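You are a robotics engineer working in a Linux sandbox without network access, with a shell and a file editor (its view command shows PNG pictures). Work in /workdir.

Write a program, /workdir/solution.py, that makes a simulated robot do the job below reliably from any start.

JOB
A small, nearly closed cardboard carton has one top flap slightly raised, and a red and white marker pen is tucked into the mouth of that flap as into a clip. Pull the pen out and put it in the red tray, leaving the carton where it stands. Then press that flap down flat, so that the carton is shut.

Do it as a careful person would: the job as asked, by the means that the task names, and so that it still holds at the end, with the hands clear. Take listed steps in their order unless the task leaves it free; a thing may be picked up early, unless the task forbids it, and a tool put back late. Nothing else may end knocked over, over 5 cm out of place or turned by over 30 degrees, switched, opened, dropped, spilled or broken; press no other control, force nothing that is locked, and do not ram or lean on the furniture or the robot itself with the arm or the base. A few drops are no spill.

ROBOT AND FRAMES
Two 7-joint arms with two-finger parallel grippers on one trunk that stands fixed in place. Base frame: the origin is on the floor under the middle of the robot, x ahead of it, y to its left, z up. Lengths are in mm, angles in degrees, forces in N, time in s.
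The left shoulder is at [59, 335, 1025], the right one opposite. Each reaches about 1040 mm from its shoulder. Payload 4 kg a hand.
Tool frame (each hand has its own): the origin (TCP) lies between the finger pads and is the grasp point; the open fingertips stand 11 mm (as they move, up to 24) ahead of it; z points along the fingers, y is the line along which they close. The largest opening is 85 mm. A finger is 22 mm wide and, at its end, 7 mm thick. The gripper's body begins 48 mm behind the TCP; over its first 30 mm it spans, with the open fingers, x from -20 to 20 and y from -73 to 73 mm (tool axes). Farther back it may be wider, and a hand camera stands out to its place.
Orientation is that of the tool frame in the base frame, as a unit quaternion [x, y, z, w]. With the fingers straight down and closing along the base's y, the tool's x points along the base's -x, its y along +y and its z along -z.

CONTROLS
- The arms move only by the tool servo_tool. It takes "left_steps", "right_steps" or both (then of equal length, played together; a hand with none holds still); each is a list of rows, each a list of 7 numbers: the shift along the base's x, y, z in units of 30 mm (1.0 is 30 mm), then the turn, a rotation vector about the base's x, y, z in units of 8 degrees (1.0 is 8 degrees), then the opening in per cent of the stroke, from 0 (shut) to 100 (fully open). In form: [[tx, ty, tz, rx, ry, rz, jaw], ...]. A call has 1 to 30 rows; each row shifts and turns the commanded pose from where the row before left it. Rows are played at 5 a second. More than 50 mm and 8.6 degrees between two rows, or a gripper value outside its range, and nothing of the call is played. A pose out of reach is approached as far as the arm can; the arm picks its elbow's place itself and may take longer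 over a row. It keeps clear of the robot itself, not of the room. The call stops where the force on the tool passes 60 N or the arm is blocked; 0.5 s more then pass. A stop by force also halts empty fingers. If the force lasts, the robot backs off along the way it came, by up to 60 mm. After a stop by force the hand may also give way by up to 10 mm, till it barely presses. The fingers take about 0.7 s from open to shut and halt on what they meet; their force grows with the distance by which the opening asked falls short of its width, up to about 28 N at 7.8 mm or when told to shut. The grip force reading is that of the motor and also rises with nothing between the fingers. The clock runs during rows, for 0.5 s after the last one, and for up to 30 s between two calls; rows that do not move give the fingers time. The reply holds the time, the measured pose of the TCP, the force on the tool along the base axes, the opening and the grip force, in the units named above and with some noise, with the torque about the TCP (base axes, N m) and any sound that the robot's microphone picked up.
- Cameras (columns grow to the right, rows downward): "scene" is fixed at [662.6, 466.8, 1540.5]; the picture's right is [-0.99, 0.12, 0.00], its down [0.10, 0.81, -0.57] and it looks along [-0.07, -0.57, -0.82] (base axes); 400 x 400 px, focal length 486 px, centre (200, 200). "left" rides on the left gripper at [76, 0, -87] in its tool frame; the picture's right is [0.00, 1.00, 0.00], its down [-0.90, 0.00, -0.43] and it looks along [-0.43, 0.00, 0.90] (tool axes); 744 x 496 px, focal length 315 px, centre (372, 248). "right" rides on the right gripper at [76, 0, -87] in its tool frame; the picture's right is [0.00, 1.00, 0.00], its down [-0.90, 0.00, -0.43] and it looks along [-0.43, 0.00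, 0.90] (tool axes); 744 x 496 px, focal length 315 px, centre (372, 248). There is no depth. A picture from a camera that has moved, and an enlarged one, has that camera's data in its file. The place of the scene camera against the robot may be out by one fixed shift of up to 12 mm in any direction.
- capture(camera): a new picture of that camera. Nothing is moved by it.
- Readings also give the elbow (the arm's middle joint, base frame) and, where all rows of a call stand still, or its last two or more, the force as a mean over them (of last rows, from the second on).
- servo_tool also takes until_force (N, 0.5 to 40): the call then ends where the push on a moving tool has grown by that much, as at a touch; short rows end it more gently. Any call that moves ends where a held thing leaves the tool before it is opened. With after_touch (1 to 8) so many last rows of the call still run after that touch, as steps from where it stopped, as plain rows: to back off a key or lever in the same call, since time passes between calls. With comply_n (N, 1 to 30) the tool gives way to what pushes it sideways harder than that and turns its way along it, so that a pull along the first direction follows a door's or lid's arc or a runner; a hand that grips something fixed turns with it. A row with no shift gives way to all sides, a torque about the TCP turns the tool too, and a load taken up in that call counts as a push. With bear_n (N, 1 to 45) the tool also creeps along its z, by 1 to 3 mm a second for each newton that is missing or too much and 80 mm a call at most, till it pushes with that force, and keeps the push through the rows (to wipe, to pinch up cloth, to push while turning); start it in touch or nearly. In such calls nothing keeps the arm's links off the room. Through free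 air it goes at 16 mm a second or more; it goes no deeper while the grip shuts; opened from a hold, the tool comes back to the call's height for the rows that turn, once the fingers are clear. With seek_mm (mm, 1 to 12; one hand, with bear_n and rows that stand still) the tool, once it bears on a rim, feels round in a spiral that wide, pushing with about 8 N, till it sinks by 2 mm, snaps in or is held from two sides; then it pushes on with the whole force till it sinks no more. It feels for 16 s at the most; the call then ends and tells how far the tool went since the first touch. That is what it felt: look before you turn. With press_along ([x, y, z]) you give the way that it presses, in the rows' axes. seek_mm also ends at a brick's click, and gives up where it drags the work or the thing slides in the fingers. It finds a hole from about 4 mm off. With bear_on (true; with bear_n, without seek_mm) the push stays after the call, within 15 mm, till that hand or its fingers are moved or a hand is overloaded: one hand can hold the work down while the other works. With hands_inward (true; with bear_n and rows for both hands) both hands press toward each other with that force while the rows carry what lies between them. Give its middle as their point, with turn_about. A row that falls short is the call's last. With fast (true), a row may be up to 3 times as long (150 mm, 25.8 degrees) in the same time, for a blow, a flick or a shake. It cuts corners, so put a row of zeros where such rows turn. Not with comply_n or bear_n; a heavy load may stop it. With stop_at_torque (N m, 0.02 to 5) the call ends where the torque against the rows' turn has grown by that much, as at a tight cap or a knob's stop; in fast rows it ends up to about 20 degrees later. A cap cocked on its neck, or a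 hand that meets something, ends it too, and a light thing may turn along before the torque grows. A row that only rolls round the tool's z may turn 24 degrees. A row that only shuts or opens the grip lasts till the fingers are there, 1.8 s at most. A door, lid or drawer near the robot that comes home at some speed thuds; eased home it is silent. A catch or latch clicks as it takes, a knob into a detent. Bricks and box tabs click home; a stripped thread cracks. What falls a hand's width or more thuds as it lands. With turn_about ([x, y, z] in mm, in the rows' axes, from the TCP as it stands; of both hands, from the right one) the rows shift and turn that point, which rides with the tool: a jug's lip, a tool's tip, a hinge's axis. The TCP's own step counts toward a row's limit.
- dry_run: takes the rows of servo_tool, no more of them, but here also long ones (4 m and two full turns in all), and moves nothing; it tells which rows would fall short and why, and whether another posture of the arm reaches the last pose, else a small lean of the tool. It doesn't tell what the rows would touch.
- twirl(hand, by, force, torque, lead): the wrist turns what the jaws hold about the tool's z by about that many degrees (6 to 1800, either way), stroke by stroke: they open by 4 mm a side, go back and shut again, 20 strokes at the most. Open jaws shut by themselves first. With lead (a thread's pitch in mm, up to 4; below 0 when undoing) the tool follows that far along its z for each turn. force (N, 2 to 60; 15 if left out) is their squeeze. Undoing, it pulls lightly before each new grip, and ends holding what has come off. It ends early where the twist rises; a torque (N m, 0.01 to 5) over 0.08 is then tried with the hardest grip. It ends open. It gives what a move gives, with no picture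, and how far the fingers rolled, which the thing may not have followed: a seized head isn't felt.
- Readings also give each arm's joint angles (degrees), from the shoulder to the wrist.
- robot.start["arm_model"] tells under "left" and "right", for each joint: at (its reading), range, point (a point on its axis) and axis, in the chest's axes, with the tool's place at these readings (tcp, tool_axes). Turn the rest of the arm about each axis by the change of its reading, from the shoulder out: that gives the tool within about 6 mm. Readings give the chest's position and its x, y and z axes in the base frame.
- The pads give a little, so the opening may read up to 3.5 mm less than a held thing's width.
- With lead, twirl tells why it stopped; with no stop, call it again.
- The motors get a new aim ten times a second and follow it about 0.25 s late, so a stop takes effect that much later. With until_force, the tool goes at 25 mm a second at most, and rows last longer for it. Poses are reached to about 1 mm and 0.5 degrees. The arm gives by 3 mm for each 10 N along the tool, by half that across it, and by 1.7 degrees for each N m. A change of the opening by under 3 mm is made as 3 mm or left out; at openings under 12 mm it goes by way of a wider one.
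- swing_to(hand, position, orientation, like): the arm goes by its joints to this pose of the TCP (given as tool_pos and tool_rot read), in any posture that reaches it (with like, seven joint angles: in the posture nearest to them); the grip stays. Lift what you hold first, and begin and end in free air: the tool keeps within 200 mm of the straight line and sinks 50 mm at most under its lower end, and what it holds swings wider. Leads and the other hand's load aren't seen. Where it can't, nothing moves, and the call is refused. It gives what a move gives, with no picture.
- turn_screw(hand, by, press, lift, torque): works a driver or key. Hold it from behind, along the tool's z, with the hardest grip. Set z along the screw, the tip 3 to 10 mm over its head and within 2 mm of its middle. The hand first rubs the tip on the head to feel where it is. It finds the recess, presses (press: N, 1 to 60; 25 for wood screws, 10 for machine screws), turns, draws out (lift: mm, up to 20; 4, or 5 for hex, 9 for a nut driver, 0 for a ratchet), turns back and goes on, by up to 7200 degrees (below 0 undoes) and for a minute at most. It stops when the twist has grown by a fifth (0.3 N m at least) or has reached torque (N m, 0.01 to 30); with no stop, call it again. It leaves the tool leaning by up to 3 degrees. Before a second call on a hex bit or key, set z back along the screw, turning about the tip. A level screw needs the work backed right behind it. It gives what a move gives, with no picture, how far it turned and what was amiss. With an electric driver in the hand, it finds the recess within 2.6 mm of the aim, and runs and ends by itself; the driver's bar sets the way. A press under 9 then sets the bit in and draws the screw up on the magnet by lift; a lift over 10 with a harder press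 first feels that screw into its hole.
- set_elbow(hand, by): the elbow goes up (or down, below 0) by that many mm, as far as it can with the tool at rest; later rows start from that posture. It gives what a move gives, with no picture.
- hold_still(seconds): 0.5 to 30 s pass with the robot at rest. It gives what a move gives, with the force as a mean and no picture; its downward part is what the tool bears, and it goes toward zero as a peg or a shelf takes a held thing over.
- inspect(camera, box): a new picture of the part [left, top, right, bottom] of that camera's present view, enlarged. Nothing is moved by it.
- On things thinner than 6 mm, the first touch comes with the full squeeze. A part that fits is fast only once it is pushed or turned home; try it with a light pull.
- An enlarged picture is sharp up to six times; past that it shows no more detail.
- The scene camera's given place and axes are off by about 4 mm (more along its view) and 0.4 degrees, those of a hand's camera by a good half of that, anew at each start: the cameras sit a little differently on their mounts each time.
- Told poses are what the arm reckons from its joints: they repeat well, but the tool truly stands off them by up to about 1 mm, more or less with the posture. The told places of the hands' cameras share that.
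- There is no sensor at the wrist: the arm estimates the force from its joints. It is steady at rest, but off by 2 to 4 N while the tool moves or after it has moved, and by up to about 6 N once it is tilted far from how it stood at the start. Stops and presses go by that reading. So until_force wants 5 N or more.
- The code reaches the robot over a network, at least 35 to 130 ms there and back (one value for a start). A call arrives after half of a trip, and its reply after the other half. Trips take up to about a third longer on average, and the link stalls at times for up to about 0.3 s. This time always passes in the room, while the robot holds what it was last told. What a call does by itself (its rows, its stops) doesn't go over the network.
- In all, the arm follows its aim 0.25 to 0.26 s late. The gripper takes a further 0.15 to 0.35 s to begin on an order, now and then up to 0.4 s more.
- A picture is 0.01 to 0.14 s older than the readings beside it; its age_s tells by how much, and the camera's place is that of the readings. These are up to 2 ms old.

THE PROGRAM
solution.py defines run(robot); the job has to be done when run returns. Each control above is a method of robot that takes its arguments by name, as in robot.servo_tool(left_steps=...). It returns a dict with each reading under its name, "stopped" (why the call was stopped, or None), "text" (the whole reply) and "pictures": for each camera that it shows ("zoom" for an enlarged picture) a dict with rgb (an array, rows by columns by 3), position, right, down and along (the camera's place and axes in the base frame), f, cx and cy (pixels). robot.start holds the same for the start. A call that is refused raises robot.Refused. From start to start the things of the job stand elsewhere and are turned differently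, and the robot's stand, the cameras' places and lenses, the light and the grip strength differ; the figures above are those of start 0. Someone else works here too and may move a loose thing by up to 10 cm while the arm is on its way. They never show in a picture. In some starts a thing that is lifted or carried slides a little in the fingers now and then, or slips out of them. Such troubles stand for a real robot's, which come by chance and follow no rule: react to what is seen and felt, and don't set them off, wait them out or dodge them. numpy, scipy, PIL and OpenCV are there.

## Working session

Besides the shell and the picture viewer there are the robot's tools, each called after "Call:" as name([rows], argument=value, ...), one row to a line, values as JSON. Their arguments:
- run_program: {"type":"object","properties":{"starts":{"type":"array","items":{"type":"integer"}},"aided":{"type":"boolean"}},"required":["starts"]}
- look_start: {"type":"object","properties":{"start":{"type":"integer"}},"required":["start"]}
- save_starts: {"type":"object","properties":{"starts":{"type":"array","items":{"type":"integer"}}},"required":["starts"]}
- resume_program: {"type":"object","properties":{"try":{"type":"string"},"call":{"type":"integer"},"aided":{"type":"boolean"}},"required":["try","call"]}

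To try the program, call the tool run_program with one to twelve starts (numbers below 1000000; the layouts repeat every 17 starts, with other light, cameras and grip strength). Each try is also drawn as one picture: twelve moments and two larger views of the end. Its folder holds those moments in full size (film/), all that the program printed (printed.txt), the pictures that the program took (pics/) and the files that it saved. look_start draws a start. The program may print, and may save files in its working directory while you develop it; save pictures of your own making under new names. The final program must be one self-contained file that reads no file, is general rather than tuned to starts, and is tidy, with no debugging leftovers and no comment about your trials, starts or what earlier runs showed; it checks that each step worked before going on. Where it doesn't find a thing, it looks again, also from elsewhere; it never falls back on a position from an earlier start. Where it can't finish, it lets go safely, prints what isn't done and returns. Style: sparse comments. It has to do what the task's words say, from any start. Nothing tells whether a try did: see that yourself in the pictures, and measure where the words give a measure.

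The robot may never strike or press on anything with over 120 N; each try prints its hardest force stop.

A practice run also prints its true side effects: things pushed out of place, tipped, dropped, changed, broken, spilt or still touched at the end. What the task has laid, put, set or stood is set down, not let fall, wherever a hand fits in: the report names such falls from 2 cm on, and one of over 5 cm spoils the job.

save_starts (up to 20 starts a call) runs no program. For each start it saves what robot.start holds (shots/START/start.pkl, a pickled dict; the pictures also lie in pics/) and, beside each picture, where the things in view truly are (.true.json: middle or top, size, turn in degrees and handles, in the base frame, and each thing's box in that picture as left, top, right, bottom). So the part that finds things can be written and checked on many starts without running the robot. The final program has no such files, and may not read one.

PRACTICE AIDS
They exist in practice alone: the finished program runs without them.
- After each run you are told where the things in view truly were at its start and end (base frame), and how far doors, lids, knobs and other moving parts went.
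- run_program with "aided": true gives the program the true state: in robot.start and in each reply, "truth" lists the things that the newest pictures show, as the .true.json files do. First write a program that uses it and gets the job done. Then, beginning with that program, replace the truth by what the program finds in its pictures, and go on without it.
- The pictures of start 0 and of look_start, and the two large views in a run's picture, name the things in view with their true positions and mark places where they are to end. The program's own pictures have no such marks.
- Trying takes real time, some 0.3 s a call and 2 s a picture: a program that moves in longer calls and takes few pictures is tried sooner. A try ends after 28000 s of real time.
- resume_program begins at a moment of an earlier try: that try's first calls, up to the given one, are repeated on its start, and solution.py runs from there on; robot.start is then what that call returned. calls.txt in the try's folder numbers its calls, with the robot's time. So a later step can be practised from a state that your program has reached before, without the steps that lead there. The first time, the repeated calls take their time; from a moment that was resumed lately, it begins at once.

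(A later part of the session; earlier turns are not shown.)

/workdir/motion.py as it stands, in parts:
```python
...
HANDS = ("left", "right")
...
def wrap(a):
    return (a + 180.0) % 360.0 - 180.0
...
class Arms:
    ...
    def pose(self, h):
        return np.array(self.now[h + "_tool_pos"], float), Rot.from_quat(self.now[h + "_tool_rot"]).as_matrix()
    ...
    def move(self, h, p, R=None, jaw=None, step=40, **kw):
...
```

Call:
run_program(starts=[2,3,10], aided=true)

```text
start 2: the program ran to its end; ended at 42 s after 35 calls; force stops 0; side effects: marker is still touched; picture: runs/007_start2/film.png
truly, at the start (base frame, mm): marker pen middle [813.0, -143.0, 845.0], turned -90.0 degrees; red reject tray top [796.0, 179.0, 783.0], turned 169.0 degrees; screw carton back flap middle [844.0, -120.0, 845.0], turned to -65.0 degrees (shut -90.0, open 0.0); screw carton front flap middle [798.0, -120.0, 835.0], turned to -90.0 degrees (shut -90.0, open 5.0); screw carton right flap middle [820.0, -165.0, 832.0], turned to -90.0 degrees (shut -90.0, open 13.0); screw carton left flap middle [820.0, -75.0, 832.0], turned to -90.0 degrees (shut -90.0, open 0.0); screw carton middle [820.0, -120.0, 807.0], turned -90.0 degrees; red reject tray middle [796.0, 179.0, 795.0], turned 169.0 degrees
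truly, at the end (base frame, mm): marker pen middle [750.0, -303.0, 857.0], turned -90.0 degrees; red reject tray top [796.0, 179.0, 783.0], turned 169.0 degrees; screw carton back flap middle [844.0, -120.0, 845.0], turned to -65.0 degrees (shut -90.0, open 0.0); screw carton front flap middle [798.0, -120.0, 835.0], turned to -90.0 degrees (shut -90.0, open 5.0); screw carton middle [820.0, -120.0, 807.0], turned -90.0 degrees; screw carton left flap middle [820.0, -75.0, 832.0], turned to -90.0 degrees (shut -90.0, open 0.0); screw middle [1010.0, -320.0, 785.0], turned -87.0 degrees; screw middle [1008.0, -363.0, 785.0], turned 88.0 degrees; screw middle [1020.0, -308.0, 785.0], turned 158.0 degrees; cable gland middle [1016.0, -242.0, 792.0], turned 125.0 degrees; screw middle [1030.0, -330.0, 785.0], turned -2.0 degrees; grey parts tray middle [1055.0, -320.0, 787.0], turned -90.0 degrees; socket box middle [1090.0, -250.0, 804.0], turned -87.0 degrees; gasket middle [1092.0, -320.0, 784.0], turned -96.0 degrees; parts scale middle [1075.0, -565.0, 789.0], turned -90.0 degrees
truly, parts that move: screw carton back flap turns from -90 (shut) to 0 (open) degrees: -65 at the start, -65 to -65 on the way, -65 at the end; screw carton front flap turns from -90 (shut) to 5 (open) degrees: -90 at the start, -90 to -90 on the way, -90 at the end; screw carton right flap turns from -90 (shut) to 13 (open) degrees: -90 at the start, -90 to -90 on the way, -90 at the end; screw carton left flap turns from -90 (shut) to 0 (open) degrees: -90 at the start, -90 to -90 on the way, -90 at the end; gasket carton right flap turns from -90 (shut) to 0 (open) degrees: 0 at the start, 0 to 0 on the way, 0 at the end; gasket carton front flap turns from -90 (shut) to 8 (open) degrees: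 8 at the start, 8 to 8 on the way, 8 at the end
grip 22.3 19.6 26.1 [-61.  -1.  16.] -90.0 0 [813.0, -143.0, 845.0] 18.0
pull 24.0 19.6 25.5 [-62.   0.  16.] -90.0 0 [791.0, -142.0, 845.0] 18.0
open 25.3 32.3 0.1 [-62.  -0.  16.] -91.0 0 [792.0, -142.0, 845.0] 18.0
up 26.2 32.3 0.1 [-62.   9.  53.] -91.0 0 [792.0, -142.0, 845.0] 18.0
regrip 30.3 16.7 25.9 [-2.  1. 21.] -90.0 0 [791.0, -142.0, 845.0] 18.0
lift 31.2 16.7 25.9 [-2.  1. 21.] -90.0 0 [790.0, -141.0, 856.0] 18.0
carry 32.5 16.7 25.5 [-1.  1. 22.] -90.0 0 [786.0, -162.0, 856.0] 18.0
carry 33.8 16.7 25.5 [-2.  1. 21.] -90.0 0 [781.0, -182.0, 857.0] 18.0
carry 35.0 16.7 25.9 [-2.  1. 21.] -90.0 0 [776.0, -202.0, 857.0] 18.0
carry 36.3 16.7 25.9 [-2.  1. 20.] -90.0 0 [770.0, -222.0, 857.0] 18.0
carry 37.6 16.7 25.7 [-1.  1. 20.] -90.0 1 [765.0, -243.0, 857.0] 18.0
carry 38.9 16.7 25.7 [-2.  1. 20.] -90.0 1 [760.0, -262.0, 857.0] 18.0
carry 40.3 16.7 25.9 [-2.  1. 20.] -90.0 1 [755.0, -282.0, 857.0] 18.0
carry 41.6 16.7 25.7 [-2.  1. 20.] -90.0 3 [750.0, -303.0, 857.0] 18.0

start 3: the program ran to its end; ended at 42 s after 35 calls; force stops 0; side effects: marker is still touched; picture: runs/007_start3/film.png
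truly, at the start (base frame, mm): marker pen middle [713.0, -143.0, 845.0], turned -90.0 degrees; red reject tray top [725.0, 213.0, 783.0], turned -39.0 degrees; screw carton back flap middle [744.0, -120.0, 845.0], turned to -65.0 degrees (shut -90.0, open 0.0); screw carton front flap middle [698.0, -120.0, 835.0], turned to -90.0 degrees (shut -90.0, open 5.0); screw carton right flap middle [720.0, -165.0, 832.0], turned to -90.0 degrees (shut -90.0, open 13.0); screw carton left flap middle [720.0, -74.0, 832.0], turned to -90.0 degrees (shut -90.0, open 0.0); screw carton middle [720.0, -120.0, 807.0], turned -90.0 degrees; red reject tray middle [725.0, 213.0, 795.0], turned -39.0 degrees
truly, at the end (base frame, mm): marker pen middle [647.0, -303.0, 858.0], turned -90.0 degrees; red reject tray top [725.0, 213.0, 783.0], turned -39.0 degrees; screw carton back flap middle [744.0, -120.0, 845.0], turned to -65.1 degrees (shut -90.0, open 0.0); screw carton right flap middle [719.0, -165.0, 832.0], turned to -90.0 degrees (shut -90.0, open 13.0); screw carton front flap middle [698.0, -120.0, 835.0], turned to -90.0 degrees (shut -90.0, open 5.0); screw carton middle [720.0, -120.0, 807.0], turned -90.0 degrees; screw carton left flap middle [720.0, -75.0, 832.0], turned to -90.0 degrees (shut -90.0, open 0.0); screw middle [910.0, -319.0, 785.0], turned -87.0 degrees; screw middle [908.0, -363.0, 785.0], turned 88.0 degrees; screw middle [920.0, -307.0, 785.0], turned 158.0 degrees; cable gland middle [916.0, -242.0, 792.0], turned 125.0 degrees; screw middle [930.0, -330.0, 785.0], turned -2.0 degrees; grey parts tray middle [955.0, -320.0, 787.0], turned -90.0 degrees; socket box middle [990.0, -250.0, 804.0], turned -87.0 degrees; socket lid middle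 [989.0, -392.0, 818.0], turned to -0.0 degrees (shut 0.0, open 115.0); gasket middle [992.0, -320.0, 784.0], turned -96.0 degrees
truly, parts that move: screw carton back flap turns from -90 (shut) to 0 (open) degrees: -65 at the start, -65.1 to -65 on the way, -65.1 at the end; screw carton front flap turns from -90 (shut) to 5 (open) degrees: -90 at the start, -90 to -90 on the way, -90 at the end; screw carton right flap turns from -90 (shut) to 13 (open) degrees: -90 at the start, -90 to -90 on the way, -90 at the end; screw carton left flap turns from -90 (shut) to 0 (open) degrees: -90 at the start, -90 to -90 on the way, -90 at the end; socket lid turns from 0 (shut) to 115 (open) degrees: -0 at the start, -0 to -0 on the way, -0 at the end; gasket carton right flap turns from -90 (shut) to 0 (open) degrees: 0 at the start, 0 to 0 on the way, 0 at the end
grip 22.4 19.5 24.2 [-61.   0.  16.] -90.0 1 [712.0, -143.0, 845.0] 18.0
pull 24.1 19.5 23.6 [-62.   1.  15.] -90.0 1 [690.0, -142.0, 845.0] 18.0
open 25.4 32.5 0.0 [-61.   1.  15.] -90.0 0 [690.0, -142.0, 845.0] 18.0
up 26.4 32.5 0.1 [-61.  10.  54.] -90.0 0 [690.0, -142.0, 845.0] 18.0
regrip 30.6 16.9 24.4 [-2.  1. 20.] -90.0 6 [688.0, -142.0, 846.0] 18.0
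lift 31.5 16.9 24.1 [-2.  1. 19.] -90.0 6 [688.0, -142.0, 858.0] 18.0
carry 32.9 16.9 23.7 [-2.  1. 20.] -90.0 6 [683.0, -162.0, 858.0] 18.0
carry 34.2 16.9 23.8 [-2.  1. 20.] -90.0 6 [677.0, -182.0, 858.0] 18.0
carry 35.5 16.9 24.1 [-2.  0. 20.] -90.0 6 [673.0, -202.0, 858.0] 18.0
carry 36.9 16.9 23.4 [-1.  2. 19.] -90.0 6 [667.0, -223.0, 858.0] 18.0
carry 38.2 16.9 24.7 [-2.  2. 20.] -90.0 6 [662.0, -243.0, 858.0] 18.0
carry 39.6 16.9 23.9 [-2.  1. 19.] -90.0 6 [657.0, -262.0, 858.0] 18.0
carry 40.9 16.9 24.0 [-2.  1. 20.] -90.0 6 [652.0, -283.0, 858.0] 18.0
carry 42.3 16.9 23.8 [-2.  1. 20.] -90.0 6 [647.0, -303.0, 858.0] 18.0

start 10: the program ran to its end; ended at 42 s after 35 calls; force stops 0; side effects: marker is still touched; picture: runs/007_start10/film.png
truly, at the start (base frame, mm): marker pen middle [813.0, -143.0, 845.0], turned -90.0 degrees; red reject tray top [752.0, 76.0, 783.0], turned 157.0 degrees; screw carton back flap middle [844.0, -120.0, 845.0], turned to -65.0 degrees (shut -90.0, open 0.0); red reject tray middle [752.0, 76.0, 795.0], turned 157.0 degrees; screw carton left flap middle [820.0, -75.0, 832.0], turned to -90.0 degrees (shut -90.0, open 0.0); screw carton front flap middle [798.0, -120.0, 835.0], turned to -90.0 degrees (shut -90.0, open 5.0); screw carton right flap middle [820.0, -165.0, 832.0], turned to -90.0 degrees (shut -90.0, open 13.0)
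truly, at the end (base frame, mm): marker pen middle [753.0, -303.0, 852.0], turned -90.0 degrees; red reject tray top [752.0, 76.0, 783.0], turned 157.0 degrees; screw carton back flap middle [844.0, -120.0, 845.0], turned to -65.0 degrees (shut -90.0, open 0.0); screw carton front flap middle [798.0, -120.0, 835.0], turned to -90.0 degrees (shut -90.0, open 5.0); screw carton middle [820.0, -120.0, 807.0], turned -90.0 degrees; screw carton left flap middle [820.0, -75.0, 832.0], turned to -90.0 degrees (shut -90.0, open 0.0); screw middle [1010.0, -320.0, 785.0], turned -87.0 degrees; screw middle [1008.0, -363.0, 785.0], turned 88.0 degrees; screw middle [1020.0, -308.0, 785.0], turned 158.0 degrees; cable gland middle [1016.0, -242.0, 792.0], turned 125.0 degrees; screw middle [1030.0, -330.0, 785.0], turned -2.0 degrees; grey parts tray middle [1055.0, -320.0, 787.0], turned -90.0 degrees; socket box middle [1090.0, -250.0, 804.0], turned -87.0 degrees; gasket middle [1092.0, -320.0, 784.0], turned -96.0 degrees; red reject tray middle [752.0, 76.0, 795.0], turned 157.0 degrees; parts scale middle [1075.0, -565.0, 789.0], turned -90.0 degrees
truly, parts that move: screw carton back flap turns from -90 (shut) to 0 (open) degrees: -65 at the start, -65 to -65 on the way, -65 at the end; screw carton left flap turns from -90 (shut) to 0 (open) degrees: -90 at the start, -90 to -90 on the way, -90 at the end; screw carton front flap turns from -90 (shut) to 5 (open) degrees: -90 at the start, -90 to -90 on the way, -90 at the end; screw carton right flap turns from -90 (shut) to 13 (open) degrees: -90 at the start, -90 to -90 on the way, -90 at the end; gasket carton right flap turns from -90 (shut) to 0 (open) degrees: 0 at the start, 0 to 0 on the way, 0 at the end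; gasket carton front flap turns from -90 (shut) to 8 (open) degrees: 8 at the start, 8 to 8 on the way, 8 at the end
grip 22.4 19.6 34.3 [-61.   1.  15.] -89.0 0 [813.0, -143.0, 845.0] 18.0
pull 24.1 19.6 33.1 [-61.   1.  16.] -89.0 0 [792.0, -142.0, 845.0] 18.0
open 25.4 32.0 0.1 [-61.   0.  16.] -90.0 0 [793.0, -142.0, 845.0] 18.0
up 26.2 32.0 0.1 [-61.   9.  53.] -90.0 0 [793.0, -142.0, 845.0] 18.0
regrip 30.5 16.8 33.7 [-1.  1. 20.] -90.0 0 [793.0, -142.0, 845.0] 18.0
lift 31.4 16.8 33.7 [-1.  1. 20.] -90.0 0 [792.0, -143.0, 857.0] 18.0
carry 32.6 16.8 33.7 [-2.  1. 20.] -90.0 0 [788.0, -162.0, 858.0] 18.0
carry 33.9 16.8 15.6 [-1.  1. 20.] -90.0 3 [783.0, -182.0, 858.0] 18.0
carry 35.2 16.8 34.1 [-1.  1. 20.] -90.0 3 [778.0, -203.0, 858.0] 18.0
carry 36.5 16.8 33.4 [-1.  1. 19.] -90.0 3 [773.0, -223.0, 858.0] 18.0
carry 37.7 16.8 33.5 [-1.  1. 21.] -90.0 3 [768.0, -242.0, 857.0] 18.0
carry 39.0 15.2 33.7 [-1.  2. 26.] -90.0 6 [763.0, -263.0, 852.0] 18.0
carry 40.3 15.2 33.8 [-1.  1. 25.] -90.0 6 [759.0, -283.0, 852.0] 18.0
carry 41.5 15.2 34.0 [-1.  1. 25.] -90.0 6 [753.0, -303.0, 852.0] 18.0
```

```bash
cd /workdir; cat motion.py > solution.py; cat >> solution.py <<'EOF'
import pickle
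def held_frame(side,psi):
    u=np.array([side*np.cos(np.radians(psi)),0,np.sin(np.radians(psi))]); y=np.array([0,-side,0.])
    return np.stack([u,y,np.cross(u,y)],-1)
def W(hd,pitch,roll): return Rot.from_euler('xyz',[roll,pitch,hd],degrees=True).as_matrix()
def run(robot):
    A=Arms(robot); log=[]
    def snap(c,tag,box=None):
        r=robot.capture(camera=c) if box is None else robot.inspect(camera=c,box=box)
        log.append(dict(tag=tag,cam=c,pic=list(r['pictures'].values())[0],truth=r['truth'],pose={h:A.pose(h) for h in HANDS},w={h:A.now[h+'_grip_width'] for h in HANDS}))
        return {t['name']:t for t in r['truth']}
    def state(h,tag):
        T=snap(h,tag); t=T.get('marker pen'); p,R=A.pose(h)
        print(tag,A.now['time'],A.now[h+'_grip_width'],A.now[h+'_ft_force'],*(t and ((R.T@(t['centre']-p)).round(0),t['yaw'],t['tilt'],t['centre']) or []))
        return T
    T={t['name']:t for t in robot.start['truth']}
    c=np.array(T['marker pen']['centre']); tray=T['red reject tray']
    R=W(90,0,-10)@held_frame(-1,25).T
    A.move('right',c+[0,-63,0]-R[:,2]*65,R,jaw=45); state('right','pre')
    g=c+[0,-63,0]-R[:,2]*12
    hand=c+[-20,70,14]
    RL=W(90,0,-18)@held_frame(-1,-30).T
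    A.move('left',hand-RL[:,2]*70,RL,jaw=45); state('left','wait')
    A.move('right',g,step=15); A.move('right',g,jaw=0); state('right','grip')
    A.move('right',g+[-20,0,1],step=7); A.move('right',g+[-20,0,14],step=7); state('right','pull')
    A.move('right',g+[-20,70,14],step=15); state('right','over'); state('left','over')
    A.move('left',hand-RL[:,2]*12,step=15); A.move('left',hand-RL[:,2]*12,jaw=0); state('left','both'); print(A.now['right_ft_force'])
    b=[t for t in snap('scene','both').values() if t['name']=='marker pen']
    u,v=(np.array(b[0]['box']).reshape(2,2).mean(0) if b else (200,250))
    snap('scene','both',[int(max(0,u-90)),int(max(0,v-130)),int(max(0,u-90))+180,int(max(0,v-130))+180])
    A.move('right',g+[-20,70,14],jaw=40); state('left','alone')
    A.move('right',g+[-20,70,14]-R[:,2]*60); state('left','alone')
    t=np.array((tray.get('top') or tray['centre'])[:2]+[792.]); hd=tray['yaw']; hd=hd if abs(wrap(hd-165))<90 else hd+180
    R2=W(hd,0,0)@held_frame(-1,-30).T
    A.move('left',t+[0,0,55]-R2[:,2]*12,R2); state('left','hover')
    A.move('left',t+[0,0,0]-R2[:,2]*12,step=8,until_force=5); state('left','down')
    A.move('left',A.aim['left'][0]+[0,0,1],jaw=35); state('left','open')
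    A.move('left',A.aim['left'][0]-R2[:,2]*70); state('left','away')
    pickle.dump(log,open('log.pkl','wb'))
EOF
```

```text
(no output)
```

Call:
run_program(starts=[4,1], aided=true)

```text
start 4: the program crashed; ended at 22 s after 18 calls; force stops 0; side effects: marker is still touched; picture: runs/008_start4/film.png
truly, at the start (base frame, mm): marker pen middle [813.0, -193.0, 845.0], turned -90.0 degrees; red reject tray top [856.0, 104.0, 783.0], turned 8.0 degrees; screw carton back flap middle [844.0, -170.0, 845.0], turned to -65.0 degrees (shut -90.0, open 0.0); screw carton front flap middle [798.0, -170.0, 835.0], turned to -90.0 degrees (shut -90.0, open 5.0); screw carton right flap middle [820.0, -215.0, 832.0], turned to -90.0 degrees (shut -90.0, open 13.0); screw carton left flap middle [820.0, -125.0, 832.0], turned to -90.0 degrees (shut -90.0, open 0.0); screw carton middle [820.0, -170.0, 807.0], turned -90.0 degrees
truly, at the end (base frame, mm): marker pen middle [797.0, -139.0, 846.0], turned -92.0 degrees; red reject tray top [856.0, 104.0, 783.0], turned 8.0 degrees; screw carton back flap middle [844.0, -169.0, 845.0], turned to -65.0 degrees (shut -90.0, open 0.0); screw carton front flap middle [798.0, -169.0, 835.0], turned to -90.0 degrees (shut -90.0, open 5.0); screw carton left flap middle [819.0, -124.0, 832.0], turned to -90.0 degrees (shut -90.0, open 0.0); screw carton right flap middle [820.0, -214.0, 832.0], turned to -90.0 degrees (shut -90.0, open 13.0); screw carton middle [820.0, -169.0, 807.0], turned -90.0 degrees; screw middle [839.0, -182.0, 789.0], turned 38.0 degrees; screw middle [844.0, -176.0, 788.0], turned 78.0 degrees; screw middle [846.0, -185.0, 790.0], turned 131.0 degrees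; screw middle [844.0, -192.0, 786.0], turned 70.0 degrees; screw middle [841.0, -173.0, 786.0], turned 103.0 degrees; screw middle [846.0, -167.0, 789.0], turned -46.0 degrees; screw middle [847.0, -196.0, 786.0], turned 45.0 degrees; screw middle [848.0, -179.0, 786.0], turned 47.0 degrees; screw middle [847.0, -167.0, 786.0], turned -119.0 degrees
truly, parts that move: screw carton back flap turns from -90 (shut) to 0 (open) degrees: -65 at the start, -65 to -65 on the way, -65 at the end; screw carton front flap turns from -90 (shut) to 5 (open) degrees: -90 at the start, -90 to -90 on the way, -90 at the end; screw carton right flap turns from -90 (shut) to 13 (open) degrees: -90 at the start, -90 to -90 on the way, -90 at the end; screw carton left flap turns from -90 (shut) to 0 (open) degrees: -90 at the start, -90 to -90 on the way, -90 at the end; socket lid turns from 0 (shut) to 115 (open) degrees: -0 at the start, -0 to -0 on the way, -0 at the end; gasket carton right flap turns from -90 (shut) to 0 (open) degrees: 0 at the start, 0 to 0 on the way, 0 at the end; gasket carton front flap turns from -90 (shut) to 8 (open) degrees: 8 at the start, 8 to 8 on the way, 8 at the end
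pre 8.6 38.9 [-1.4, -0.7, -1.7] [-57.   2.  92.] -90.0 0 [813.0, -193.0, 845.0]
wait 11.9 38.3 [-2.1, -0.9, 1.0] [ 51. -15. 122.] -90.0 0 [813.0, -193.0, 845.0]
grip 14.9 20.0 [2.0, -0.2, -2.0] [-57.   1.  39.] -89.0 1 [814.0, -193.0, 846.0]
pull 17.3 20.0 [-0.9, -1.1, -6.7] [-57.   1.  39.] -89.0 1 [794.0, -193.0, 859.0]
over 19.0 17.7 [-0.2, -3.5, -4.7] [-38.  -1.  45.] -93.0 35 [798.0, -139.0, 846.0]
over 19.0 38.3 [-3.1, 0.4, 2.0] [ 7. -1. 90.] -93.0 35 [798.0, -139.0, 846.0]
both 22.0 16.8 [-0.3, 0.0, 1.9] [ 8.  2. 32.] -92.0 35 [797.0, -139.0, 846.0]
[-1.9, -3.0, -2.9]
Traceback (most recent call last):
  File "solution.py", line 89, in run
    u,v=(np.array(b[0]['box']).reshape(2,2).mean(0) if b else (200,250))
                  ~~~~^^^^^^^
KeyError: 'box'

start 1: the program crashed; ended at 22 s after 18 calls; force stops 0; side effects: marker is still touched; picture: runs/008_start1/film.png
truly, at the start (base frame, mm): marker pen middle [763.0, -143.0, 845.0], turned -90.0 degrees; red reject tray top [821.0, 59.0, 783.0], turned -148.0 degrees; screw carton back flap middle [794.0, -120.0, 845.0], turned to -65.0 degrees (shut -90.0, open 0.0); screw carton right flap middle [770.0, -165.0, 832.0], turned to -90.0 degrees (shut -90.0, open 13.0); screw carton front flap middle [748.0, -120.0, 835.0], turned to -90.0 degrees (shut -90.0, open 5.0); screw carton left flap middle [770.0, -75.0, 832.0], turned to -90.0 degrees (shut -90.0, open 0.0); red reject tray middle [821.0, 59.0, 795.0], turned -148.0 degrees; screw carton middle [770.0, -120.0, 807.0], turned -90.0 degrees
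truly, at the end (base frame, mm): marker pen middle [742.0, -73.0, 858.0], turned -90.0 degrees; red reject tray top [821.0, 59.0, 783.0], turned -148.0 degrees; screw carton back flap middle [794.0, -120.0, 845.0], turned to -65.0 degrees (shut -90.0, open 0.0); screw carton front flap middle [748.0, -120.0, 835.0], turned to -90.0 degrees (shut -90.0, open 5.0); screw carton left flap middle [770.0, -75.0, 832.0], turned to -90.0 degrees (shut -90.0, open 0.0); screw carton right flap middle [770.0, -165.0, 832.0], turned to -90.0 degrees (shut -90.0, open 13.0); screw carton middle [770.0, -120.0, 807.0], turned -90.0 degrees; screw middle [794.0, -127.0, 788.0], turned 74.0 degrees; screw middle [796.0, -135.0, 790.0], turned 132.0 degrees; screw middle [791.0, -125.0, 786.0], turned 105.0 degrees; screw middle [796.0, -118.0, 789.0], turned -44.0 degrees; screw middle [794.0, -142.0, 786.0], turned 70.0 degrees; screw middle [798.0, -147.0, 786.0], turned 44.0 degrees; screw middle [799.0, -130.0, 786.0], turned 47.0 degrees; screw middle [797.0, -118.0, 786.0], turned -106.0 degrees; screw middle [797.0, -115.0, 787.0], turned 66.0 degrees
truly, parts that move: screw carton back flap turns from -90 (shut) to 0 (open) degrees: -65 at the start, -65 to -65 on the way, -65 at the end; screw carton right flap turns from -90 (shut) to 13 (open) degrees: -90 at the start, -90 to -90 on the way, -90 at the end; screw carton front flap turns from -90 (shut) to 5 (open) degrees: -90 at the start, -90 to -90 on the way, -90 at the end; screw carton left flap turns from -90 (shut) to 0 (open) degrees: -90 at the start, -90 to -90 on the way, -90 at the end; gasket carton right flap turns from -90 (shut) to 0 (open) degrees: 0 at the start, 0 to 0 on the way, 0 at the end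; gasket carton front flap turns from -90 (shut) to 8 (open) degrees: 8 at the start, 8 to 8 on the way, 8 at the end; socket lid turns from 0 (shut) to 115 (open) degrees: -0 at the start, -0 to -0 on the way, -0 at the end
pre 8.6 38.9 [-0.3, 1.7, 0.5] [-55.  -0.  90.] -90.0 0 [763.0, -143.0, 845.0]
wait 11.8 38.3 [-0.1, 1.6, 2.1] [ 51. -15. 122.] -90.0 0 [763.0, -143.0, 845.0]
grip 14.7 20.0 [0.2, 2.3, 0.9] [-55.  -0.  38.] -90.0 0 [763.0, -143.0, 845.0]
pull 16.9 20.0 [0.7, 1.4, -0.7] [-56.   0.  38.] -90.0 0 [743.0, -143.0, 859.0]
over 18.6 20.0 [0.2, 1.9, 0.2] [-56.  -0.  38.] -90.0 0 [743.0, -72.0, 859.0]
over 18.6 38.3 [-0.6, 1.2, 1.6] [-0. -0. 70.] -90.0 0 [743.0, -72.0, 859.0]
both 21.5 16.8 [2.9, 1.5, 2.0] [ 0.  1. 13.] -90.0 0 [742.0, -73.0, 858.0]
[-0.9, 2.1, -0.6]
Traceback (most recent call last):
  File "solution.py", line 89, in run
    u,v=(np.array(b[0]['box']).reshape(2,2).mean(0) if b else (200,250))
                  ~~~~^^^^^^^
KeyError: 'box'
```

```bash
cd /workdir && ls && cat motion.py && cat loadlogs.py && cat mont.py && ls runs
```

```text
lib.py
loadlogs.py
m.png
mont.py
motion.py
pics
runs
shots
solution.py
start0
t_cam.py
t_col.py
t_dim.py
t_fing.py
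t_plan.py
import numpy as np
from scipy.spatial.transform import Rotation as Rot
UP = np.array([0.0, 0.0, 1.0])
HANDS = ("left", "right")
def unit(v):
    return v / np.linalg.norm(v, axis=-1, keepdims=True)
def wrap(a):
    return (a + 180.0) % 360.0 - 180.0
def lean_of(z):
    axis = np.cross(-UP, z)
    s = np.linalg.norm(axis, axis=-1, keepdims=True)
    return axis / np.maximum(s, 1e-9) * np.arctan2(s, -z[..., 2:])
def attitude(lean, heading):
    return (Rot.from_rotvec(lean) * Rot.from_euler("xz", [180, heading], degrees=True)).as_matrix()
def heading_of(R):
    x = Rot.from_rotvec(-lean_of(R[..., 2])).apply(R[..., 0])
    return np.degrees(np.arctan2(x[..., 1], x[..., 0]))
class Arms:
    def __init__(self, robot):
        self.robot = robot
        self.now = robot.start
        self.aim = {h: self.pose(h) for h in HANDS}
        self.jaw = {h: 100.0 for h in HANDS}
        self.shoulder, self.spin = {}, {}
        for h in HANDS:
            m = robot.start["arm_model"][h]
            self.shoulder[h] = np.array(robot.start["chest position"]) + np.array(m["point"][1]) @ np.array(robot.start["chest axes"])
            self.spin[h] = np.sign(np.dot(m["axis"][6], m["tool_axes"][2]))
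    def pose(self, h):
        return np.array(self.now[h + "_tool_pos"], float), Rot.from_quat(self.now[h + "_tool_rot"]).as_matrix()
    def bearing(self, h, p):
        d = p - self.shoulder[h]
        return np.degrees(np.arctan2(d[..., 1], d[..., 0]))
    def rows(self, h, p1, R1, step):
        p0, R0 = self.aim[h]
        mid = self.bearing(h, p0) - self.spin[h] * self.now[h + "_joint angles"][6]
        h0 = mid + wrap(heading_of(R0) - mid)
        h1 = self.bearing(h, p1) + wrap(heading_of(R1) - self.bearing(h, p1))
        l0, l1 = lean_of(R0[:, 2]), lean_of(R1[:, 2])
        turn = np.hypot(h1 - h0, np.degrees(np.linalg.norm(l1 - l0)))
        n = int(max(1, np.ceil(np.linalg.norm(p1 - p0) / step), np.ceil(turn / 7.5)))
        out, R = [], R0
        for t in np.arange(1, n + 1) / n:
            Rn = attitude(l0 + t * (l1 - l0), h0 + t * (h1 - h0))
            out.append([*((p1 - p0) / n / 30), *(Rot.from_matrix(Rn @ R.T).as_rotvec(degrees=True) / 8), self.jaw[h]])
            R = Rn
        return out
    def move(self, h, p, R=None, jaw=None, step=40, **kw):
        R = self.aim[h][1] if R is None else R
        p = np.array(p, float)
        if jaw is not None: self.jaw[h] = jaw
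        rows = self.rows(h, p, R, step)
        for i in range(0, len(rows), 30):
            self.now = self.robot.servo_tool(**{h + "_steps": rows[i:i + 30]}, **kw)
            if self.now["stopped"]: break
        ok = not self.now["stopped"] and np.linalg.norm(self.pose(h)[0] - p) < 4
        self.aim[h] = (p, R) if ok else self.pose(h)
        L = self.now
        if not ok: print(L["time"], h, ok, np.round(p,1), L[h+'_tool_pos'], L[h+'_joint angles'], L[h+'_ft_force'], L[h+'_grip_width'], L['stopped'], [l for l in L['text'].split('\n') if 'heard' in l or 'reach' in l or 'clear' in l])
        return ok
import pickle,glob,numpy as np
def logs(pat='runs/005_start*'):
    out={}
    for d in sorted(glob.glob(pat),key=lambda s:int(s.split('start')[1])):
        f=glob.glob(d+'/**/log.pkl',recursive=True)
        if f: out[int(d.split('start')[1])]=pickle.load(open(f[0],'rb'))
    return out
import sys
from PIL import Image, ImageDraw
out=sys.argv[1]; cols=int(sys.argv[2]); H=int(sys.argv[3]); fs=sys.argv[4:]
ims=[Image.open(f).convert('RGB') for f in fs]
ims=[i.resize((int(i.width*H/i.height),H),Image.LANCZOS) for i in ims]
W=max(i.width for i in ims)
M=Image.new('RGB',(W*cols,H*((len(ims)+cols-1)//cols)))
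for k,i in enumerate(ims):
    ImageDraw.Draw(i).text((3,3),'/'.join(fs[k].split('/')[-3::2]),fill=(255,255,0)); M.paste(i,(W*(k%cols),H*(k//cols)))
M.save(out)
002_start0
003_start0
004_start0
005_start1
005_start11
005_start14
005_start15
005_start2
005_start3
005_start4
005_start5
005_start6
005_start9
006_start1
006_start10
006_start12
006_start13
006_start16
006_start2
006_start3
006_start5
006_start7
006_start8
007_start10
007_start2
007_start3
008_start1
008_start4
```

```bash
cd /workdir && diff <(head -c $(wc -c < motion.py) solution.py) motion.py; tail -c +$(( $(wc -c < motion.py) + 1 )) solution.py; echo ------; cat t_plan.py
```

```text
import pickle
def held_frame(side,psi):
    u=np.array([side*np.cos(np.radians(psi)),0,np.sin(np.radians(psi))]); y=np.array([0,-side,0.])
    return np.stack([u,y,np.cross(u,y)],-1)
def W(hd,pitch,roll): return Rot.from_euler('xyz',[roll,pitch,hd],degrees=True).as_matrix()
def run(robot):
    A=Arms(robot); log=[]
    def snap(c,tag,box=None):
        r=robot.capture(camera=c) if box is None else robot.inspect(camera=c,box=box)
        log.append(dict(tag=tag,cam=c,pic=list(r['pictures'].values())[0],truth=r['truth'],pose={h:A.pose(h) for h in HANDS},w={h:A.now[h+'_grip_width'] for h in HANDS}))
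        return {t['name']:t for t in r['truth']}
    def state(h,tag):
        T=snap(h,tag); t=T.get('marker pen'); p,R=A.pose(h)
        print(tag,A.now['time'],A.now[h+'_grip_width'],A.now[h+'_ft_force'],*(t and ((R.T@(t['centre']-p)).round(0),t['yaw'],t['tilt'],t['centre']) or []))
        return T
    T={t['name']:t for t in robot.start['truth']}
    c=np.array(T['marker pen']['centre']); tray=T['red reject tray']
    R=W(90,0,-10)@held_frame(-1,25).T
    A.move('right',c+[0,-63,0]-R[:,2]*65,R,jaw=45); state('right','pre')
    g=c+[0,-63,0]-R[:,2]*12
    hand=c+[-20,70,14]
    RL=W(90,0,-18)@held_frame(-1,-30).T
    A.move('left',hand-RL[:,2]*70,RL,jaw=45); state('left','wait')
    A.move('right',g,step=15); A.move('right',g,jaw=0); state('right','grip')
    A.move('right',g+[-20,0,1],step=7); A.move('right',g+[-20,0,14],step=7); state('right','pull')
    A.move('right',g+[-20,70,14],step=15); state('right','over'); state('left','over')
    A.move('left',hand-RL[:,2]*12,step=15); A.move('left',hand-RL[:,2]*12,jaw=0); state('left','both'); print(A.now['right_ft_force'])
    b=[t for t in snap('scene','both').values() if t['name']=='marker pen']
    u,v=(np.array(b[0]['box']).reshape(2,2).mean(0) if b else (200,250))
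    snap('scene','both',[int(max(0,u-90)),int(max(0,v-130)),int(max(0,u-90))+180,int(max(0,v-130))+180])
    A.move('right',g+[-20,70,14],jaw=40); state('left','alone')
    A.move('right',g+[-20,70,14]-R[:,2]*60); state('left','alone')
    t=np.array((tray.get('top') or tray['centre'])[:2]+[792.]); hd=tray['yaw']; hd=hd if abs(wrap(hd-165))<90 else hd+180
    R2=W(hd,0,0)@held_frame(-1,-30).T
    A.move('left',t+[0,0,55]-R2[:,2]*12,R2); state('left','hover')
    A.move('left',t+[0,0,0]-R2[:,2]*12,step=8,until_force=5); state('left','down')
    A.move('left',A.aim['left'][0]+[0,0,1],jaw=35); state('left','open')
    A.move('left',A.aim['left'][0]-R2[:,2]*70); state('left','away')
    pickle.dump(log,open('log.pkl','wb'))
------
from motion import *
import itertools
SH={'left':np.array([59,333,1025.]),'right':np.array([59,-333,1025.])}
TIP=24
def grip_pts(w):
    prof=[(TIP,11,w/2+7.5),(TIP-5,11,w/2+9),(TIP-10,11,w/2+12),(TIP-17,11,w/2+13),(TIP-24,11,w/2+14),(TIP-31,11,w/2+15),(TIP-38,13,w/2+17),(TIP-46,19,w/2+25),(-48,20,45+w/3),(-78,35,73)]
    return np.array([[a*x,b*y,z] for z,x,y in prof for a in(-1,1) for b in(-1,1)])
def reach(h,p,R):
    m=728-np.linalg.norm(p-309*R[...,2]-SH[h],axis=-1)
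    d=p-SH[h]; q=wrap(heading_of(R)-np.degrees(np.arctan2(d[...,1],d[...,0])))
    return m,q
ring=np.array([[t,9*np.cos(a),9*np.sin(a)] for t in(-67.5,-40,0,67.5) for a in np.arange(8)*np.pi/4])
def frames(hd,pitch,roll):
    return Rot.from_euler('xyz',np.stack([roll,pitch,hd],-1),degrees=True).as_matrix()
def held_frame(side,psi):
    u=np.array([side*np.cos(np.radians(psi)),0,np.sin(np.radians(psi))]); y=np.array([0,-side,0.])
    return np.stack([u,y,np.cross(u,y)],-1)
def place(h,F,mid,tray,yaw):
    g=np.array(list(itertools.product([a+b for a in range(-30,31,6) for b in(0,180)],(0,3,6),range(-35,36,5))),float)
    W=frames(*g.T)
    pts=np.vstack([ring,(grip_pts(28)-mid)@F])
    P=np.einsum('nij,kj->nki',W,pts)
    z0=3.5-P[...,2].min(1); low=P[...,2]+z0[:,None]<33
    xy=np.where(low[...,None],P[...,:2],np.nan); c=-(np.nanmax(xy,1)+np.nanmin(xy,1))/2
    e=np.abs(xy+c[:,None])-[68,43]
    cl=np.nanmin(9-np.linalg.norm(np.maximum(e,0),axis=-1)-np.minimum(e.max(-1),0),1)
    Z=Rot.from_euler('z',yaw,degrees=True).as_matrix()
    R=Z@W@F.T; p=np.array([*tray,780])+np.c_[c,z0]@Z.T-R@mid
    m,q=reach(h,p,R); m=np.minimum(m,reach(h,p+[0,0,45],R)[0])
    s=np.minimum(cl,6)-0.3*(z0-12)+0.05*np.minimum(m,20)-100*(m<0)-100*(abs(q)>150)
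    i=s.argmax(); return s[i],g[i],round(cl[i],1),round(z0[i]-12,1),round(m[i]),round(q[i])
def plan(pen,tray,yaw,d=12):
    best=[]
    for h in HANDS:
      for side in(-1,1):
        for psi in range(-40,41,10):
            F=held_frame(side,psi)
            ph=-np.arange(0,41,5.); W=frames(90+0*ph,0*ph,ph); R=W@F.T
            G=(grip_pts(34)-[0,0,TIP-d])@F
            s=-46.5-3.5-np.max(np.where(G[:,2]<14,G[:,0],-99)); 
            mid=np.array([0,0,TIP-d])-s*F[:,0]
            p=np.array([*pen,845])-R@mid
            m,q=reach(h,p,R); m=np.minimum(m,reach(h,p+[0,0,50],R)[0])
            ok=(m>0)&(abs(q)<150)
            if not ok.any(): continue
            r=place(h,F,mid,tray,yaw)
            best.append((round(r[0],1),h,side,psi,ph[ok][0],round(s+67.5,1))+r[1:])
    return sorted(best,key=lambda b:-b[0])
LAY=[((763,-143),(795,145),106),((763,-143),(821,59),-148),((813,-143),(796,179),169),((713,-143),(725,213),-39),((813,-193),(856,104),8),((763,-193),(733,56),8),((713,-93),(766,223),-84),((763,-143),(790,195),123),((763,-143),(733,184),-24),((763,-143),(828,285),151),((813,-143),(752,76),157),((763,-143),(820,106),169),((763,-143),(768,173),121),((813,-143),(794,229),105),((763,-93),(720,333),-9),((763,-143),(761,324),-171),((713,-93),(756,326),124)]
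np.set_printoptions(legacy='1.25')
for i,l in enumerate(LAY):
    b=plan(*l)
    print(i,b[:1]); print("    ",[x for x in b if x[1]!=b[0][1]][:1])
```

```bash
cd /workdir && ls runs/008_start1 runs/008_start1/pics runs/008_start1/film; cat runs/008_start1/printed.txt; python mont.py m.png 3 400 $(ls runs/008_start1/pics/*.png | tail -n 9)
```

```text
runs/008_start1:
calls.txt
film
film.png
pics
printed.txt
solution.py

runs/008_start1/film:
00_0s.png
01_0s.png
02_7s.png
03_7s.png
04_12s.png
05_12s.png
06_17s.png
07_17s.png
08_22s.png
09_22s.png
10_22s.png
11_22s.png

runs/008_start1/pics:
000_left.json
000_left.png
000_right.json
000_right.png
000_scene.json
000_scene.png
004_right.json
004_right.png
007_left.json
007_left.png
010_right.json
010_right.png
014_right.json
014_right.png
016_right.json
016_right.png
017_left.json
017_left.png
020_left.json
020_left.png
021_scene.json
021_scene.png
pre 8.6 38.9 [-0.3, 1.7, 0.5] [-55.  -0.  90.] -90.0 0 [763.0, -143.0, 845.0]
wait 11.8 38.3 [-0.1, 1.6, 2.1] [ 51. -15. 122.] -90.0 0 [763.0, -143.0, 845.0]
grip 14.7 20.0 [0.2, 2.3, 0.9] [-55.  -0.  38.] -90.0 0 [763.0, -143.0, 845.0]
pull 16.9 20.0 [0.7, 1.4, -0.7] [-56.   0.  38.] -90.0 0 [743.0, -143.0, 859.0]
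over 18.6 20.0 [0.2, 1.9, 0.2] [-56.  -0.  38.] -90.0 0 [743.0, -72.0, 859.0]
over 18.6 38.3 [-0.6, 1.2, 1.6] [-0. -0. 70.] -90.0 0 [743.0, -72.0, 859.0]
both 21.5 16.8 [2.9, 1.5, 2.0] [ 0.  1. 13.] -90.0 0 [742.0, -73.0, 858.0]
[-0.9, 2.1, -0.6]
Traceback (most recent call last):
  File "solution.py", line 89, in run
    u,v=(np.array(b[0]['box']).reshape(2,2).mean(0) if b else (200,250))
                  ~~~~^^^^^^^
KeyError: 'box'
```

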